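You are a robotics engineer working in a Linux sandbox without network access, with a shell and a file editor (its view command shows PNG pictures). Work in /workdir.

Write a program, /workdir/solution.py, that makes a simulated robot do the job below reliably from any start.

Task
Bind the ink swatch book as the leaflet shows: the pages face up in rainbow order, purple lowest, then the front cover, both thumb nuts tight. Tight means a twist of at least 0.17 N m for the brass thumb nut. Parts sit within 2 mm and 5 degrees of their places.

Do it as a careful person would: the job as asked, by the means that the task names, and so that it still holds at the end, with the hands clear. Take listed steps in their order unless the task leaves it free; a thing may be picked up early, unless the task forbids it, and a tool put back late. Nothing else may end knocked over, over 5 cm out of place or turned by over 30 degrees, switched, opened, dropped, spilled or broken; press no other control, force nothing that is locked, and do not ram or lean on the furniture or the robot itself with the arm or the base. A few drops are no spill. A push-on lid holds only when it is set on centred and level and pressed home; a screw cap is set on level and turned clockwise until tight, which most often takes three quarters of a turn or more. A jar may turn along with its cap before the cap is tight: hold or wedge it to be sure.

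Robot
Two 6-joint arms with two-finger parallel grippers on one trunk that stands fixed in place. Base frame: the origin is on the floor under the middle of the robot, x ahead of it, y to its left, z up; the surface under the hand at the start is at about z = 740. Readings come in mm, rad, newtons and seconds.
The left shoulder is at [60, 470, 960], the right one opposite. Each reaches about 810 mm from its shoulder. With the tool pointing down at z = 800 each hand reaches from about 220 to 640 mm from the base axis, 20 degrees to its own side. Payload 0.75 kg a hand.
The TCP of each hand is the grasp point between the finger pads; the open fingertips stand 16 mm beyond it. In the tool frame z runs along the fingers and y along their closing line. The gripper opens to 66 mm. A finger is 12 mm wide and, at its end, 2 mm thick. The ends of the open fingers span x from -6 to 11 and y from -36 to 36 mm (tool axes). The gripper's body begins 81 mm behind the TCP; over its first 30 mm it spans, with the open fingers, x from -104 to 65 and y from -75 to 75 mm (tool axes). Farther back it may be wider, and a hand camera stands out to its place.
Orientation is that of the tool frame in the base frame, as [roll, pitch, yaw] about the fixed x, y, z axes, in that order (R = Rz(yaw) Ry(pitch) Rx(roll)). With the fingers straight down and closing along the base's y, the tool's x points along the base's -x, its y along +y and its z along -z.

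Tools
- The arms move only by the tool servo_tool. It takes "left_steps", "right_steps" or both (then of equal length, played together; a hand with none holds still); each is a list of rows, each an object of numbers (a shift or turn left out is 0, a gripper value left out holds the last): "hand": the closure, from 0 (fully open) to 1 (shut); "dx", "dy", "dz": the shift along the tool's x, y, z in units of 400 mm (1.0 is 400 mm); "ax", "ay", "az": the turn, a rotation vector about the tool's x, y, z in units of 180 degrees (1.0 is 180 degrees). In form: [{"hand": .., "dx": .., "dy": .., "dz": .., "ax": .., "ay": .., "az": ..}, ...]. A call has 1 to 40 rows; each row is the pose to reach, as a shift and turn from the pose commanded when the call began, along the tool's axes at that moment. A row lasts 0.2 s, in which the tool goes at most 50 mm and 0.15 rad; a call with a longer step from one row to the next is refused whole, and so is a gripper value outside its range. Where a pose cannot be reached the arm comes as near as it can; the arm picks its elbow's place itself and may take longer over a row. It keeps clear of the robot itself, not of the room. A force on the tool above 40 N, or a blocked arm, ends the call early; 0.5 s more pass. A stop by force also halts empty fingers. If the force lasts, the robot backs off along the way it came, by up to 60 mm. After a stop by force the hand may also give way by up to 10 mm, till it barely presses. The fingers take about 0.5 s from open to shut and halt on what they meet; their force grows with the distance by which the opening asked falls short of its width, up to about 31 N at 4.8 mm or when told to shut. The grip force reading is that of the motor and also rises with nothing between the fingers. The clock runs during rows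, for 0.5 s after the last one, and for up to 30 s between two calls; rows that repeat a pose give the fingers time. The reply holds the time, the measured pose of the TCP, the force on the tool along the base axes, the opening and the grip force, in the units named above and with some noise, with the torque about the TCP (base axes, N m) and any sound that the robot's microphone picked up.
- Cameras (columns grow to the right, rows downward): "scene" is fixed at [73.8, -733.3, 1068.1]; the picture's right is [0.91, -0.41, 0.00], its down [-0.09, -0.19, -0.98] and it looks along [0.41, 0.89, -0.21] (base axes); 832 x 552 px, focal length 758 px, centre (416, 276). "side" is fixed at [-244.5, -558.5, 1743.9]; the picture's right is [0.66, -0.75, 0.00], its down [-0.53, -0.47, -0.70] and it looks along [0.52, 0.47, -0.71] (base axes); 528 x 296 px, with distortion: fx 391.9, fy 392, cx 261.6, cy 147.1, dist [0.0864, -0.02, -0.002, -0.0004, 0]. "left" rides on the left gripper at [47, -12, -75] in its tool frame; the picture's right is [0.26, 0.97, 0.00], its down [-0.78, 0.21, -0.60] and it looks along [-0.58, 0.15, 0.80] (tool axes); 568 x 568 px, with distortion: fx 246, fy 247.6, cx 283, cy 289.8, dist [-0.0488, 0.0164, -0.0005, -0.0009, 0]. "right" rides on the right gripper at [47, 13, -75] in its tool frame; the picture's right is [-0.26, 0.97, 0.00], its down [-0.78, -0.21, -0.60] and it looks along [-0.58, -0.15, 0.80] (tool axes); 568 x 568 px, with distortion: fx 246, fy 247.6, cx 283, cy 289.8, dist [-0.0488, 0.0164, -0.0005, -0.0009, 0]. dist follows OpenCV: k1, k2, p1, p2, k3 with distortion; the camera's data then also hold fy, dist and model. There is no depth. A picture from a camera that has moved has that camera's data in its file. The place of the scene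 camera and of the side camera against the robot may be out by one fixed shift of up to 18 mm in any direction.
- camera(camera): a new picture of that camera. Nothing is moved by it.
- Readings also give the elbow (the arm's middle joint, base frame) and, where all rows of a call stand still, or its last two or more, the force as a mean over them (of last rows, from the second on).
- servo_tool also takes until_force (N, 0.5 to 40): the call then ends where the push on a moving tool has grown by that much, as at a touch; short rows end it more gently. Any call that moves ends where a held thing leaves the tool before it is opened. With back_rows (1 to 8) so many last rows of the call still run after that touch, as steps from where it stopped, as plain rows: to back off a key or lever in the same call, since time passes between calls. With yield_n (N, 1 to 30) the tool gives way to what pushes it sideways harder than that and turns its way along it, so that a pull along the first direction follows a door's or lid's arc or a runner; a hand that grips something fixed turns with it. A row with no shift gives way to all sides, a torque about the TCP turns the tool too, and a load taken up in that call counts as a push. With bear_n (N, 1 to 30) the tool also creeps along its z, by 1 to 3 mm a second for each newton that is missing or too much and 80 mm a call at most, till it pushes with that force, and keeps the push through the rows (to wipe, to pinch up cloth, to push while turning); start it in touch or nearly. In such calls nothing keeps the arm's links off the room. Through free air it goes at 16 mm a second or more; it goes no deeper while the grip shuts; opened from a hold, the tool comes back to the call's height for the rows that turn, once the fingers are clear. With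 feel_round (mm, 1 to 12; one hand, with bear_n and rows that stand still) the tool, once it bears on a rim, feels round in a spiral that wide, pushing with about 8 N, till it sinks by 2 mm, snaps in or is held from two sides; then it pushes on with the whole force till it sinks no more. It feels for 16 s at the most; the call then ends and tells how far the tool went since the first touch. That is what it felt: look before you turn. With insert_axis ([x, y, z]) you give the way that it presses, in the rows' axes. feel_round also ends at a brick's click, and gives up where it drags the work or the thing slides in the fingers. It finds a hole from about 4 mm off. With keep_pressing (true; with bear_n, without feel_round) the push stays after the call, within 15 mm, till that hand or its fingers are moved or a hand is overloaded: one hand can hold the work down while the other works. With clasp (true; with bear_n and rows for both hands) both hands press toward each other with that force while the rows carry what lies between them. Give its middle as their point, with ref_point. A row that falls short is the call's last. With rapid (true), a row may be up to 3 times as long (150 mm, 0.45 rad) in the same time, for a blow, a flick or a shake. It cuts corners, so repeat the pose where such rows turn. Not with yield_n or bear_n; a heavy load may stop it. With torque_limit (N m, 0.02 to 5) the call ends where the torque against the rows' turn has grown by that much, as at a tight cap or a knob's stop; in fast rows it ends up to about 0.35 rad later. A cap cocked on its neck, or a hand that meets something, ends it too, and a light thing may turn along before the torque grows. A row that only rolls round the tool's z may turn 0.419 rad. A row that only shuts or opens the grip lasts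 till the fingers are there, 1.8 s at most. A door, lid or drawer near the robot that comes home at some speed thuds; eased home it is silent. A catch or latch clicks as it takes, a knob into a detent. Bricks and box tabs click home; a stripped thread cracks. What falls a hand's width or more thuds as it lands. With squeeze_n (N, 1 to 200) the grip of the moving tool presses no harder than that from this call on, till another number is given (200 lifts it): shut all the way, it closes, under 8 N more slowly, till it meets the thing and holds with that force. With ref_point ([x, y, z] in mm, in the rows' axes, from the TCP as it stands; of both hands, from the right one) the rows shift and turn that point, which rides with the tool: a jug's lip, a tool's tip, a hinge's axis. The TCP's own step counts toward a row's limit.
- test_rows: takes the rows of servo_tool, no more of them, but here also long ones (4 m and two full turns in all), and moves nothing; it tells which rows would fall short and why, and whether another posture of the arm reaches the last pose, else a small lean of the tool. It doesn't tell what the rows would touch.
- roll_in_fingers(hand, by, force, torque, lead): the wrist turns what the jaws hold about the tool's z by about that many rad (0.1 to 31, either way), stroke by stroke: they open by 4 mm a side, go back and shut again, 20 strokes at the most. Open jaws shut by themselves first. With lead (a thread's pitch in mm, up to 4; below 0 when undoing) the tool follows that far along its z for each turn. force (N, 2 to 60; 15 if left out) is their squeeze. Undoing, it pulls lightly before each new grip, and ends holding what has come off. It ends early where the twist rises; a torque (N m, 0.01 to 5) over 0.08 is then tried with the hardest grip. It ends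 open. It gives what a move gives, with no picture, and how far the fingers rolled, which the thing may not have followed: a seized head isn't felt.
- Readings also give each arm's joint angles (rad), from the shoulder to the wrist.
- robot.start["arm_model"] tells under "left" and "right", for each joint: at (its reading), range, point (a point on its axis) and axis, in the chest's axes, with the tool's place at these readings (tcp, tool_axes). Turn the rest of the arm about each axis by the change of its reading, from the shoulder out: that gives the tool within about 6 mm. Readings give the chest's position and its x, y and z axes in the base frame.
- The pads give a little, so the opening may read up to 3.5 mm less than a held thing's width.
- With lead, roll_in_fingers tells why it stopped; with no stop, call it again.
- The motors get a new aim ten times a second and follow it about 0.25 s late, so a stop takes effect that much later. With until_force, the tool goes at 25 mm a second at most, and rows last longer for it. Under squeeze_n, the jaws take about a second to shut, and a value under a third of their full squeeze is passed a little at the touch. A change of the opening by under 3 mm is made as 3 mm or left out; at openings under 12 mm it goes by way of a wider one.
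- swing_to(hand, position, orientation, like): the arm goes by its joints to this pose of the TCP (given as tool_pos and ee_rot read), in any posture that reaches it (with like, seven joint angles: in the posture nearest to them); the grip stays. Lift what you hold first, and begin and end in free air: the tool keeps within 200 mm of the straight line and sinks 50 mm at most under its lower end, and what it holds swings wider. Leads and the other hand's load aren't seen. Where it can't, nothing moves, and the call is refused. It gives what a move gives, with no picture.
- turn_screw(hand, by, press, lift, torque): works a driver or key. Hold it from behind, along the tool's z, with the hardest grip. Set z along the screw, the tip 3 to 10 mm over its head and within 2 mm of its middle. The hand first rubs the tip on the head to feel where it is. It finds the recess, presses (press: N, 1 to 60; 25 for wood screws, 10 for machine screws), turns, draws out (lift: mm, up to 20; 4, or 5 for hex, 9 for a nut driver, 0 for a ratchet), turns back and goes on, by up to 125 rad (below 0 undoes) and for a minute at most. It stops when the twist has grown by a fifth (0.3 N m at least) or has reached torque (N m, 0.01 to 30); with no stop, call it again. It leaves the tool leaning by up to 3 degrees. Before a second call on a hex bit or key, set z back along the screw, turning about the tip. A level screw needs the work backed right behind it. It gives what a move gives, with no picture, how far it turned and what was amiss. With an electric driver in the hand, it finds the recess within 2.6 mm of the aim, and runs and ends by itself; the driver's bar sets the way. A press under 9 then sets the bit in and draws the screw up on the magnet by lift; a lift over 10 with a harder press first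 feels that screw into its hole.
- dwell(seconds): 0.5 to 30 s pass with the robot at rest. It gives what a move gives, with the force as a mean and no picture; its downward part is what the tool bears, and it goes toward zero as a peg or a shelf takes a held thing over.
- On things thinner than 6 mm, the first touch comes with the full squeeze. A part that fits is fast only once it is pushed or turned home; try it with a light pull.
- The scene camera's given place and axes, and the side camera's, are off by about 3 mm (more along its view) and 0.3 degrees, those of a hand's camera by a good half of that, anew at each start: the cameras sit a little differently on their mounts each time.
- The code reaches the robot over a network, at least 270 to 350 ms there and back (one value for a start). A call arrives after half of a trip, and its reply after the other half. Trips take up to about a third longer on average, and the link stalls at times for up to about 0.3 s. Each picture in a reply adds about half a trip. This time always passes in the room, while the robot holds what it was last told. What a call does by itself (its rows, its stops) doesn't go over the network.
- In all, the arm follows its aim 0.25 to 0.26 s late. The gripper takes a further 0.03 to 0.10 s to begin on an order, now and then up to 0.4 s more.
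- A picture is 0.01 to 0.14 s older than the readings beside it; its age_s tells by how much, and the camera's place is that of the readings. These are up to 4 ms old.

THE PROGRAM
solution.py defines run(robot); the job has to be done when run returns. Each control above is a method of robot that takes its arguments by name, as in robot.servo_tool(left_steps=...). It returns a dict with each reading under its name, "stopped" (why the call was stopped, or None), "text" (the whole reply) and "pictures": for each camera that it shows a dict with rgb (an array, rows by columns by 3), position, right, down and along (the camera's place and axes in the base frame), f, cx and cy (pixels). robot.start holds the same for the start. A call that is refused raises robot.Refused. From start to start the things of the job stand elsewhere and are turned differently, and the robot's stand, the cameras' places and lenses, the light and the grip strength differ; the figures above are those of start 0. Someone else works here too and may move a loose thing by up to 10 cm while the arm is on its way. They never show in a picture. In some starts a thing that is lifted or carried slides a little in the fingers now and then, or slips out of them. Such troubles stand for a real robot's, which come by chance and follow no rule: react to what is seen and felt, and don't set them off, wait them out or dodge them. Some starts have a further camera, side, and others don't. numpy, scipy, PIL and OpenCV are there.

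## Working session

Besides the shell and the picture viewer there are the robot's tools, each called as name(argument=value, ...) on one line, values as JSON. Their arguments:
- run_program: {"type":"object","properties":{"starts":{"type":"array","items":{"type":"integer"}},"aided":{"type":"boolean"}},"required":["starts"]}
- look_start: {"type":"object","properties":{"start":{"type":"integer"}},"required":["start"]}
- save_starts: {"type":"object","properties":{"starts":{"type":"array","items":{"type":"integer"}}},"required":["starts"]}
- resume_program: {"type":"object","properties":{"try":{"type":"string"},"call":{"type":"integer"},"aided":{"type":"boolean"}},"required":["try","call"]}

Start 0 reads:
time_s: 0.0
left_tool_pos: [349.2, 59.1, 1023.8]
left_ee_rot: [3.129, -0.009, 3.14]
left_ft_force: [-0.4, -0.8, -0.2]
left_moment: [0.0, 0.02, -0.01]
left_gripper_width: 66.0
left_grip_force: 0.0
left_joint angles: [0.956, 0.552, 0.0, 0.89, 0.0, 1.716, 0.955]
left_elbow: [180.0, 300.1, 1183.9]
right_tool_pos: [420.6, -284.0, 1022.0]
right_ee_rot: [-3.136, -0.009, -3.14]
right_ft_force: [-0.4, 0.2, 0.3]
right_moment: [-0.02, 0.0, 0.0]
right_gripper_width: 66.0
right_grip_force: 0.0
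right_joint angles: [0.476, 0.168, 0.0, 1.484, 0.0, 1.501, 0.475]
right_elbow: [157.1, -420.0, 1246.0]
chest position: [-0.0, -0.2, 960.0]
chest axes: [[1.0, 0.0, 0.0], [0.0, 1.0, 0.0], [0.0, 0.0, 1.0]]
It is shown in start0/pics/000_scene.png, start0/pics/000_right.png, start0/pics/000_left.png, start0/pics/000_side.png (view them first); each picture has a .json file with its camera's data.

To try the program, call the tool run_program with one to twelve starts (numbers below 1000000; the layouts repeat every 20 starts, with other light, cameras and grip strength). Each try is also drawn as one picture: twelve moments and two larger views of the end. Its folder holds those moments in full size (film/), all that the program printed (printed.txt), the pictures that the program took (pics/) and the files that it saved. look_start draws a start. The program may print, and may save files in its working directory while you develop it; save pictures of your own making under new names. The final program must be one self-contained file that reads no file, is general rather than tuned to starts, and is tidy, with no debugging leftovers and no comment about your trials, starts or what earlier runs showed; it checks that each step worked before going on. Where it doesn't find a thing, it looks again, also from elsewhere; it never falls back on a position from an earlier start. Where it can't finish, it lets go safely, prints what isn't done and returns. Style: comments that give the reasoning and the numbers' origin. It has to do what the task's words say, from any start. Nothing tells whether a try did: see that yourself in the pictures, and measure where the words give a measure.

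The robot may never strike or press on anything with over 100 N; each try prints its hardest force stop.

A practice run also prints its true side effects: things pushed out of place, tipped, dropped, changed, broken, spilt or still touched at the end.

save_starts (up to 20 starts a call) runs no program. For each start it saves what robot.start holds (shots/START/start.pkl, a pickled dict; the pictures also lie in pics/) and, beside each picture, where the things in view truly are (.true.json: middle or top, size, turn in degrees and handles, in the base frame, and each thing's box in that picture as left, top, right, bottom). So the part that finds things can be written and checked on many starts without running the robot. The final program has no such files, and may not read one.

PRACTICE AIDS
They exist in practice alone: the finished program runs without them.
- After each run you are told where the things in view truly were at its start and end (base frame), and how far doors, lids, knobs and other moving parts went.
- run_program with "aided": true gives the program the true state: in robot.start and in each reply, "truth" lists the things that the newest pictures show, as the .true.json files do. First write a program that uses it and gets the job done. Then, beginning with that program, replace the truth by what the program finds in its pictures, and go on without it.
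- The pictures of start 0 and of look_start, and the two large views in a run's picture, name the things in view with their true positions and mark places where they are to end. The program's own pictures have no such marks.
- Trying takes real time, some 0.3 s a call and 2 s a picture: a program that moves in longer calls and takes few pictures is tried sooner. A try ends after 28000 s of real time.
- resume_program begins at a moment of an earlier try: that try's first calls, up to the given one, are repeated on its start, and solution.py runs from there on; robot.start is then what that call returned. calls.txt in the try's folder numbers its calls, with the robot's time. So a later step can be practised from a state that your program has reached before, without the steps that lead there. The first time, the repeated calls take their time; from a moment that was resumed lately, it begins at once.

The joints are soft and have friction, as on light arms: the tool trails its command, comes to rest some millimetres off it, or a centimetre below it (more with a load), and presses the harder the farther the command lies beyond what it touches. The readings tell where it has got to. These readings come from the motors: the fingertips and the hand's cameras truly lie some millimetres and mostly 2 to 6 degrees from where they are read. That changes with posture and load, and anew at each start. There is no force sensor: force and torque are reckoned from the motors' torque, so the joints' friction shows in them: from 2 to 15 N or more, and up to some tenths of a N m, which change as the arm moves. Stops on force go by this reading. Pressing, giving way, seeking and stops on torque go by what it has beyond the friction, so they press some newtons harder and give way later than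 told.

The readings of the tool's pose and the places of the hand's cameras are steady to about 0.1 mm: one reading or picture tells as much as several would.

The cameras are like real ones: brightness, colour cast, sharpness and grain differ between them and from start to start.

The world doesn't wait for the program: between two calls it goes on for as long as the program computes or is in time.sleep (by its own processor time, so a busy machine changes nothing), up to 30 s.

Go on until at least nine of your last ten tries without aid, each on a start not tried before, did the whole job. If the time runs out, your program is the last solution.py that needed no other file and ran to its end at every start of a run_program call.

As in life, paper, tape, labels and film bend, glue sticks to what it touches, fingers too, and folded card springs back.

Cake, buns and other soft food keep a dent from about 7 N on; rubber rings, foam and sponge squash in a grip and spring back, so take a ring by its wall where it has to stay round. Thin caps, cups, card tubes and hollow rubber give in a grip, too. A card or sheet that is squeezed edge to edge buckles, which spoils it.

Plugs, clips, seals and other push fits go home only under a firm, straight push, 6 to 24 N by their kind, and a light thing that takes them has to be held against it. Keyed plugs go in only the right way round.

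```bash
cd /workdir; ls -laR . | head -50; nproc; free -g; python3 -c "import cv2,numpy,scipy;print(cv2.__version__,numpy.__version__,scipy.__version__)"; for f in start0/pics/*.json; do echo $f; cat $f; echo; done
```

```text
.:
total 16
drwxr-xr-x  4 agent agent 4096 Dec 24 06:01 .
drwxr-xr-x 22 root  root  4096 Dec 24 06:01 ..
drwxr-xr-x  2 agent agent 4096 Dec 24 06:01 pics
drwxr-xr-x  3 agent agent 4096 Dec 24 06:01 start0

./pics:
total 8
drwxr-xr-x 2 agent agent 4096 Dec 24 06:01 .
drwxr-xr-x 4 agent agent 4096 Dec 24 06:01 ..

./start0:
total 12
drwxr-xr-x 3 agent agent 4096 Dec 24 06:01 .
drwxr-xr-x 4 agent agent 4096 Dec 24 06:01 ..
drwxr-xr-x 2 agent agent 4096 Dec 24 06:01 pics

./start0/pics:
total 1960
drwxr-xr-x 2 agent agent   4096 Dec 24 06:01 .
drwxr-xr-x 3 agent agent   4096 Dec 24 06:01 ..
-rw-r--r-- 1 agent agent    275 Jan  1  1970 000_left.json
-rw-r--r-- 1 agent agent 495981 Jan  1  1970 000_left.png
-rw-r--r-- 1 agent agent    278 Jan  1  1970 000_right.json
-rw-r--r-- 1 agent agent 504874 Jan  1  1970 000_right.png
-rw-r--r-- 1 agent agent    193 Jan  1  1970 000_scene.json
-rw-r--r-- 1 agent agent 732201 Jan  1  1970 000_scene.png
-rw-r--r-- 1 agent agent    275 Jan  1  1970 000_side.json
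-rw-r--r-- 1 agent agent 238983 Jan  1  1970 000_side.png
2
               total        used        free      shared  buff/cache   available
Mem:               3           0           3           0           0           3
Swap:              0           0           0
4.12.0 2.3.5 1.16.1
start0/pics/000_left.json
{"position": [303.2, 46.9, 1099.9], "right": [-0.2547, 0.9669, 0.0129], "down": [0.7809, 0.1978, 0.5925], "along": [0.5703, 0.1609, -0.8054], "f": 246.0, "cx": 283.0, "cy": 289.8, "fy": 247.6, "dist": [-0.0488, 0.0164, -0.0005, -0.0009, 0], "model": "radial", "age_s": 0.016}
start0/pics/000_right.json
{"position": [373.9, -269.8, 1097.0], "right": [0.2547, 0.967, -0.0086], "down": [0.7816, -0.2005, 0.5907], "along": [0.5695, -0.1571, -0.8068], "f": 246.0, "cx": 283.0, "cy": 289.8, "fy": 247.6, "dist": [-0.0488, 0.0164, -0.0005, -0.0009, 0], "model": "radial", "age_s": 0.016}
start0/pics/000_scene.json
{"position": [73.8, -733.3, 1068.1], "right": [0.9102, -0.4142, 0.0], "down": [-0.0867, -0.1905, -0.9778], "along": [0.405, 0.89, -0.2093], "f": 758.3, "cx": 416.0, "cy": 276.0, "age_s": 0.081}
start0/pics/000_side.json
{"position": [-244.5, -558.5, 1743.9], "right": [0.6645, -0.7473, 0.0], "down": [-0.5325, -0.4734, -0.7017], "along": [0.5244, 0.4662, -0.7125], "f": 391.9, "cx": 261.6, "cy": 147.1, "fy": 392.0, "dist": [0.0864, -0.02, -0.002, -0.0004, 0], "model": "radial", "age_s": 0.068}
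```

View /workdir/start0/pics/000_scene.png

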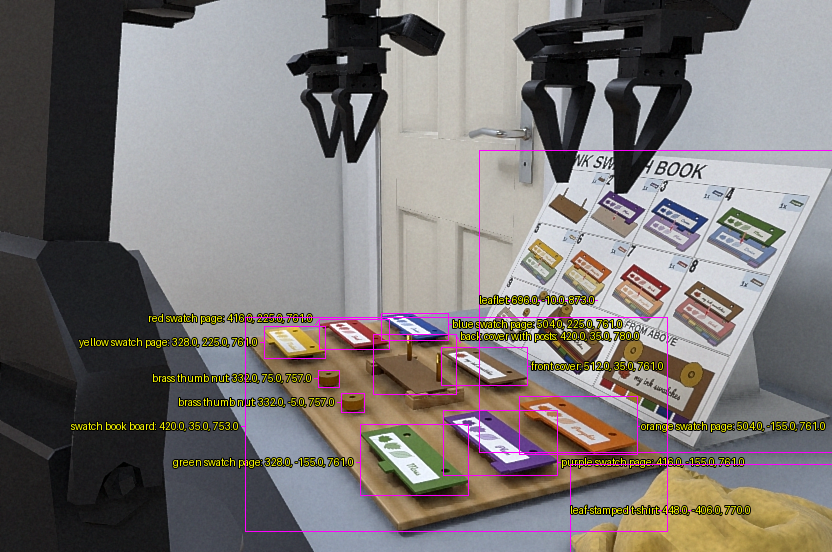

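View /workdir/start0/pics/000_right.png

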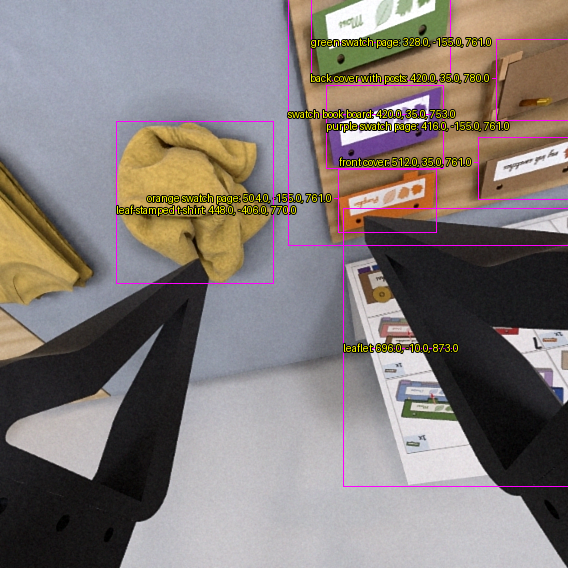

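View /workdir/start0/pics/000_left.png

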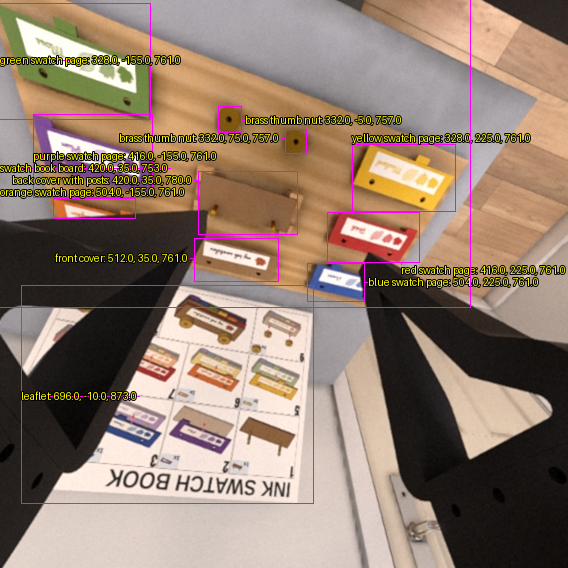

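View /workdir/start0/pics/000_side.png

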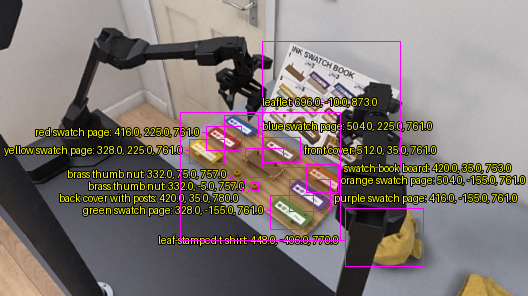

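save_starts(starts=[0,1,2,3,4,5,6,7,8,9,10,11,12,13,14,15,16,17,18,19])

```text
shots/0: start.pkl, pics/000_scene.true.json, pics/000_right.true.json, pics/000_left.true.json, pics/000_side.true.json
shots/1: start.pkl, pics/000_scene.true.json, pics/000_right.true.json, pics/000_left.true.json, pics/000_side.true.json
shots/2: start.pkl, pics/000_scene.true.json, pics/000_right.true.json, pics/000_left.true.json, pics/000_side.true.json
shots/3: start.pkl, pics/000_scene.true.json, pics/000_right.true.json, pics/000_left.true.json, pics/000_side.true.json
shots/4: start.pkl, pics/000_scene.true.json, pics/000_right.true.json, pics/000_left.true.json, pics/000_side.true.json
shots/5: start.pkl, pics/000_scene.true.json, pics/000_right.true.json, pics/000_left.true.json, pics/000_side.true.json
shots/6: start.pkl, pics/000_scene.true.json, pics/000_right.true.json, pics/000_left.true.json, pics/000_side.true.json
shots/7: start.pkl, pics/000_scene.true.json, pics/000_right.true.json, pics/000_left.true.json, pics/000_side.true.json
shots/8: start.pkl, pics/000_scene.true.json, pics/000_right.true.json, pics/000_left.true.json, pics/000_side.true.json
shots/9: start.pkl, pics/000_scene.true.json, pics/000_right.true.json, pics/000_left.true.json, pics/000_side.true.json
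shots/10: start.pkl, pics/000_scene.true.json, pics/000_right.true.json, pics/000_left.true.json, pics/000_side.true.json
shots/11: start.pkl, pics/000_scene.true.json, pics/000_right.true.json, pics/000_left.true.json, pics/000_side.true.json
shots/12: start.pkl, pics/000_scene.true.json, pics/000_right.true.json, pics/000_left.true.json, pics/000_side.true.json
shots/13: start.pkl, pics/000_scene.true.json, pics/000_right.true.json, pics/000_left.true.json, pics/000_side.true.json
shots/14: start.pkl, pics/000_scene.true.json, pics/000_right.true.json, pics/000_left.true.json, pics/000_side.true.json
shots/15: start.pkl, pics/000_scene.true.json, pics/000_right.true.json, pics/000_left.true.json, pics/000_side.true.json
shots/16: start.pkl, pics/000_scene.true.json, pics/000_right.true.json, pics/000_left.true.json, pics/000_side.true.json
shots/17: start.pkl, pics/000_scene.true.json, pics/000_right.true.json, pics/000_left.true.json, pics/000_side.true.json
shots/18: start.pkl, pics/000_scene.true.json, pics/000_right.true.json, pics/000_left.true.json, pics/000_side.true.json
shots/19: start.pkl, pics/000_scene.true.json, pics/000_right.true.json, pics/000_left.true.json, pics/000_side.true.json
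```

```bash
cd /workdir; ls shots/0 shots/0/pics; cat shots/0/pics/000_scene.true.json; python3 -c "
import pickle
s=pickle.load(open('shots/0/start.pkl','rb'))
for k,v in s.items():
    if k=='pictures':
        for c,p in v.items(): print(c,{a:(b if a!='rgb' else b.shape) for a,b in p.items()})
    else: print(k,repr(v))
"
```

```text
shots/0:
pics
start.pkl

shots/0/pics:
000_left.json
000_left.png
000_left.true.json
000_right.json
000_right.png
000_right.true.json
000_scene.json
000_scene.png
000_scene.true.json
000_side.json
000_side.png
000_side.true.json
{"time_s": 0.0, "things": [{"name": "purple swatch page", "centre": [416.0, -155.0, 761.0], "size": [126.0, 56.0, 3.0], "yaw": -90.0, "tilt": 0, "foot_top_z": [760.0, 763.0], "box": [443, 410, 557, 475]}, {"name": "blue swatch page", "centre": [504.0, 225.0, 761.0], "size": [126.0, 56.0, 3.0], "yaw": -90.0, "tilt": 0, "foot_top_z": [760.0, 763.0], "box": [381, 313, 448, 340]}, {"name": "green swatch page", "centre": [328.0, -155.0, 761.0], "size": [126.0, 56.0, 3.0], "yaw": -90.0, "tilt": 0, "foot_top_z": [760.0, 763.0], "box": [360, 424, 468, 495]}, {"name": "yellow swatch page", "centre": [328.0, 225.0, 761.0], "size": [126.0, 56.0, 3.0], "yaw": -90.0, "tilt": 0, "foot_top_z": [760.0, 763.0], "box": [264, 326, 325, 358]}, {"name": "orange swatch page", "centre": [504.0, -155.0, 761.0], "size": [126.0, 56.0, 3.0], "yaw": -90.0, "tilt": 0, "foot_top_z": [760.0, 763.0], "box": [519, 396, 637, 454]}, {"name": "red swatch page", "centre": [416.0, 225.0, 761.0], "size": [126.0, 56.0, 3.0], "yaw": -90.0, "tilt": 0, "foot_top_z": [760.0, 763.0], "box": [319, 319, 389, 349]}, {"name": "front cover", "centre": [512.0, 35.0, 761.0], "size": [126.0, 48.0, 3.0], "yaw": -90.0, "tilt": 0, "foot_top_z": [760.0, 763.0], "box":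 [441, 347, 527, 385]}, {"name": "brass thumb nut", "centre": [332.0, 75.0, 757.0], "size": [25.0, 25.0, 14.0], "yaw": -90.0, "tilt": 0, "foot_top_z": [750.0, 764.0], "box": [318, 370, 339, 387]}, {"name": "brass thumb nut", "centre": [332.0, -5.0, 757.0], "size": [25.0, 25.0, 14.0], "yaw": -90.0, "tilt": 0, "foot_top_z": [750.0, 764.0], "box": [341, 393, 364, 412]}, {"name": "back cover with posts", "centre": [420.0, 35.0, 780.0], "size": [126.0, 48.0, 37.0], "yaw": -90.0, "tilt": 0, "foot_top_z": [762.0, 799.0], "box": [373, 334, 456, 394]}, {"name": "leaf-stamped t-shirt", "centre": [448.0, -406.0, 770.0], "corners": [[346.0, -408.0, 788.0], [445.0, -504.0, 756.0], [563.0, -433.0, 742.0], [481.0, -308.0, 745.0]], "top_z": 834.0, "own_corners": [[467.0, -358.0, 742.0], [462.0, -423.0, 741.0], [465.0, -490.0, 741.0], [409.0, -344.0, 741.0]], "lies_open": 0.21, "neck": [437.0, -459.0, 767.0], "box": [570, 464, 832, 552]}, {"name": "swatch book board", "centre": [420.0, 35.0, 753.0], "size": [540.0, 270.0, 25.0], "yaw": -90.0, "tilt": 0, "foot_top_z": [740.0, 765.0], "box": [245, 317, 667, 531]}, {"name": "leaflet", "centre": [696.0, -10.0, 873.0], "size": [420.0, 193.0, 265.0], "yaw": -90.0, "tilt": 0, "foot_top_z": [740.0, 1005.0], "box": [479, 150, 832, 452]}]}stopped None
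text 'time_s: 0.0\nleft_tool_pos: [349.2, 59.1, 1023.8]\nleft_ee_rot: [3.129, -0.009, 3.14]\nleft_ft_force: [-0.4, -0.8, -0.2]\nleft_moment: [0.0, 0.02, -0.01]\nleft_gripper_width: 66.0\nleft_grip_force: 0.0\nleft_joint angles: [0.956, 0.552, 0.0, 0.89, 0.0, 1.716, 0.955]\nleft_elbow: [180.0, 300.1, 1183.9]\nright_tool_pos: [420.6, -284.0, 1022.0]\nright_ee_rot: [-3.136, -0.009, -3.14]\nright_ft_force: [-0.4, 0.2, 0.3]\nright_moment: [-0.02, 0.0, 0.0]\nright_gripper_width: 66.0\nright_grip_force: 0.0\nright_joint angles: [0.476, 0.168, 0.0, 1.484, 0.0, 1.501, 0.475]\nright_elbow: [157.1, -420.0, 1246.0]\nchest position: [-0.0, -0.2, 960.0]\nchest axes: [[1.0, 0.0, 0.0], [0.0, 1.0, 0.0], [0.0, 0.0, 1.0]]'
time_s 0.0
left_tool_pos [349.2, 59.1, 1023.8]
left_ee_rot [3.129, -0.009, 3.14]
left_ft_force [-0.4, -0.8, -0.2]
left_moment [0.0, 0.02, -0.01]
left_gripper_width 66.0
left_grip_force 0.0
left_joint angles [0.956, 0.552, 0.0, 0.89, 0.0, 1.716, 0.955]
left_elbow [180.0, 300.1, 1183.9]
right_tool_pos [420.6, -284.0, 1022.0]
right_ee_rot [-3.136, -0.009, -3.14]
right_ft_force [-0.4, 0.2, 0.3]
right_moment [-0.02, 0.0, 0.0]
right_gripper_width 66.0
right_grip_force 0.0
right_joint angles [0.476, 0.168, 0.0, 1.484, 0.0, 1.501, 0.475]
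right_elbow [157.1, -420.0, 1246.0]
chest position [-0.0, -0.2, 960.0]
chest axes [[1.0, 0.0, 0.0], [0.0, 1.0, 0.0], [0.0, 0.0, 1.0]]
scene {'position': array([  73.8, -733.3, 1068.1]), 'right': array([ 0.9102, -0.4142,  0.    ]), 'down': array([-0.0867, -0.1905, -0.9778]), 'along': array([ 0.405 ,  0.89  , -0.2093]), 'f': 758.3, 'cx': 416.0, 'cy': 276.0, 'age_s': 0.081, 'rgb': (552, 832, 3)}
right {'position': array([ 373.9, -269.8, 1097. ]), 'right': array([ 0.2547,  0.967 , -0.0086]), 'down': array([ 0.7816, -0.2005,  0.5907]), 'along': array([ 0.5695, -0.1571, -0.8068]), 'f': 246.0, 'cx': 283.0, 'cy': 289.8, 'fy': 247.6, 'dist': array([-0.0488,  0.0164, -0.0005, -0.0009,  0.    ]), 'model': 'radial', 'age_s': 0.016, 'rgb': (568, 568, 3)}
left {'position': array([ 303.2,   46.9, 1099.9]), 'right': array([-0.2547,  0.9669,  0.0129]), 'down': array([0.7809, 0.1978, 0.5925]), 'along': array([ 0.5703,  0.1609, -0.8054]), 'f': 246.0, 'cx': 283.0, 'cy': 289.8, 'fy': 247.6, 'dist': array([-0.0488,  0.0164, -0.0005, -0.0009,  0.    ]), 'model': 'radial', 'age_s': 0.016, 'rgb': (568, 568, 3)}
side {'position': array([-244.5, -558.5, 1743.9]), 'right': array([ 0.6645, -0.7473,  0.    ]), 'down': array([-0.5325, -0.4734, -0.7017]), 'along': array([ 0.5244,  0.4662, -0.7125]), 'f': 391.9, 'cx': 261.6, 'cy': 147.1, 'fy': 392.0, 'dist': array([ 0.0864, -0.02  , -0.002 , -0.0004,  0.    ]), 'model': 'radial', 'age_s': 0.068, 'rgb': (296, 528, 3)}
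arm_model {'left': {'at': [0.95714, 0.55083, 0.0, 0.88959, 0.0007, 1.71566, 0.95539], 'range': [[-3.05433, 3.05433], [-1.81514, 1.22173], [0.0, 0.0], [0.03491, 3.10669], [-3.05433, 3.05433], [-1.8326, 2.19911], [-3.05433, 3.05433]], 'point': [[60.0, 470.0, -48.0], [60.0, 470.0, 0.0], [60.0, 470.0, 0.0], [179.6, 300.1, 224.4], [293.8, 138.0, 250.4], [350.9, 56.9, 263.4], [350.0, 58.1, 158.7]], 'axis': [[0.0, 0.0, -1.0], [0.8176, 0.5758, 0.0], [0.0, 0.0, 0.0], [0.8176, 0.5758, 0.0], [-0.5709, 0.8107, -0.13], [0.8176, 0.5757, -0.0007], [0.0089, -0.0115, 0.9999]], 'slides': [False, False, False, False, False, False, False], 'tcp': [349.2, 59.2, 63.7], 'tool_axes': [[-1.0, 0.0011, 0.0082], [0.0012, 0.9999, 0.0115], [-0.0082, 0.0115, -0.9999]]}, 'right': {'at': [0.477, 0.16773, 0.0, 1.48405, -0.0007, 1.50151, 0.47473], 'range': [[-3.05433, 3.05433], [-1.81514, 1.22173], [0.0, 0.0], [0.03491, 3.10669], [-3.05433, 3.05433], [-1.8326, 2.19911], [-3.05433, 3.05433]], 'point': [[60.0, -470.0, -48.1], [60.0, -470.0, 0.0], [60.0, -470.0, 0.0], [156.7, -420.1, 285.8], [333.8, -328.5, 269.7], [422.3, -282.8, 261.6], [421.3, -283.4, 156.9]], 'axis': [[0.0, 0.0, 1.0], [-0.4591, 0.8884, 0.0], [0.0, 0.0, 0.0], [-0.4591, 0.8884, 0.0], [0.8855, 0.4576, -0.0808], [-0.4591, 0.8884, -0.0008], [-0.01, -0.006, -0.9999]], 'slides': [False, False, False, False, False, False, False], 'tcp': [420.4, -284.0, 61.9], 'tool_axes': [[-1.0, -0.0014, 0.0092], [-0.0014, 1.0, -0.006], [-0.0092, -0.006, -0.9999]]}}
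```

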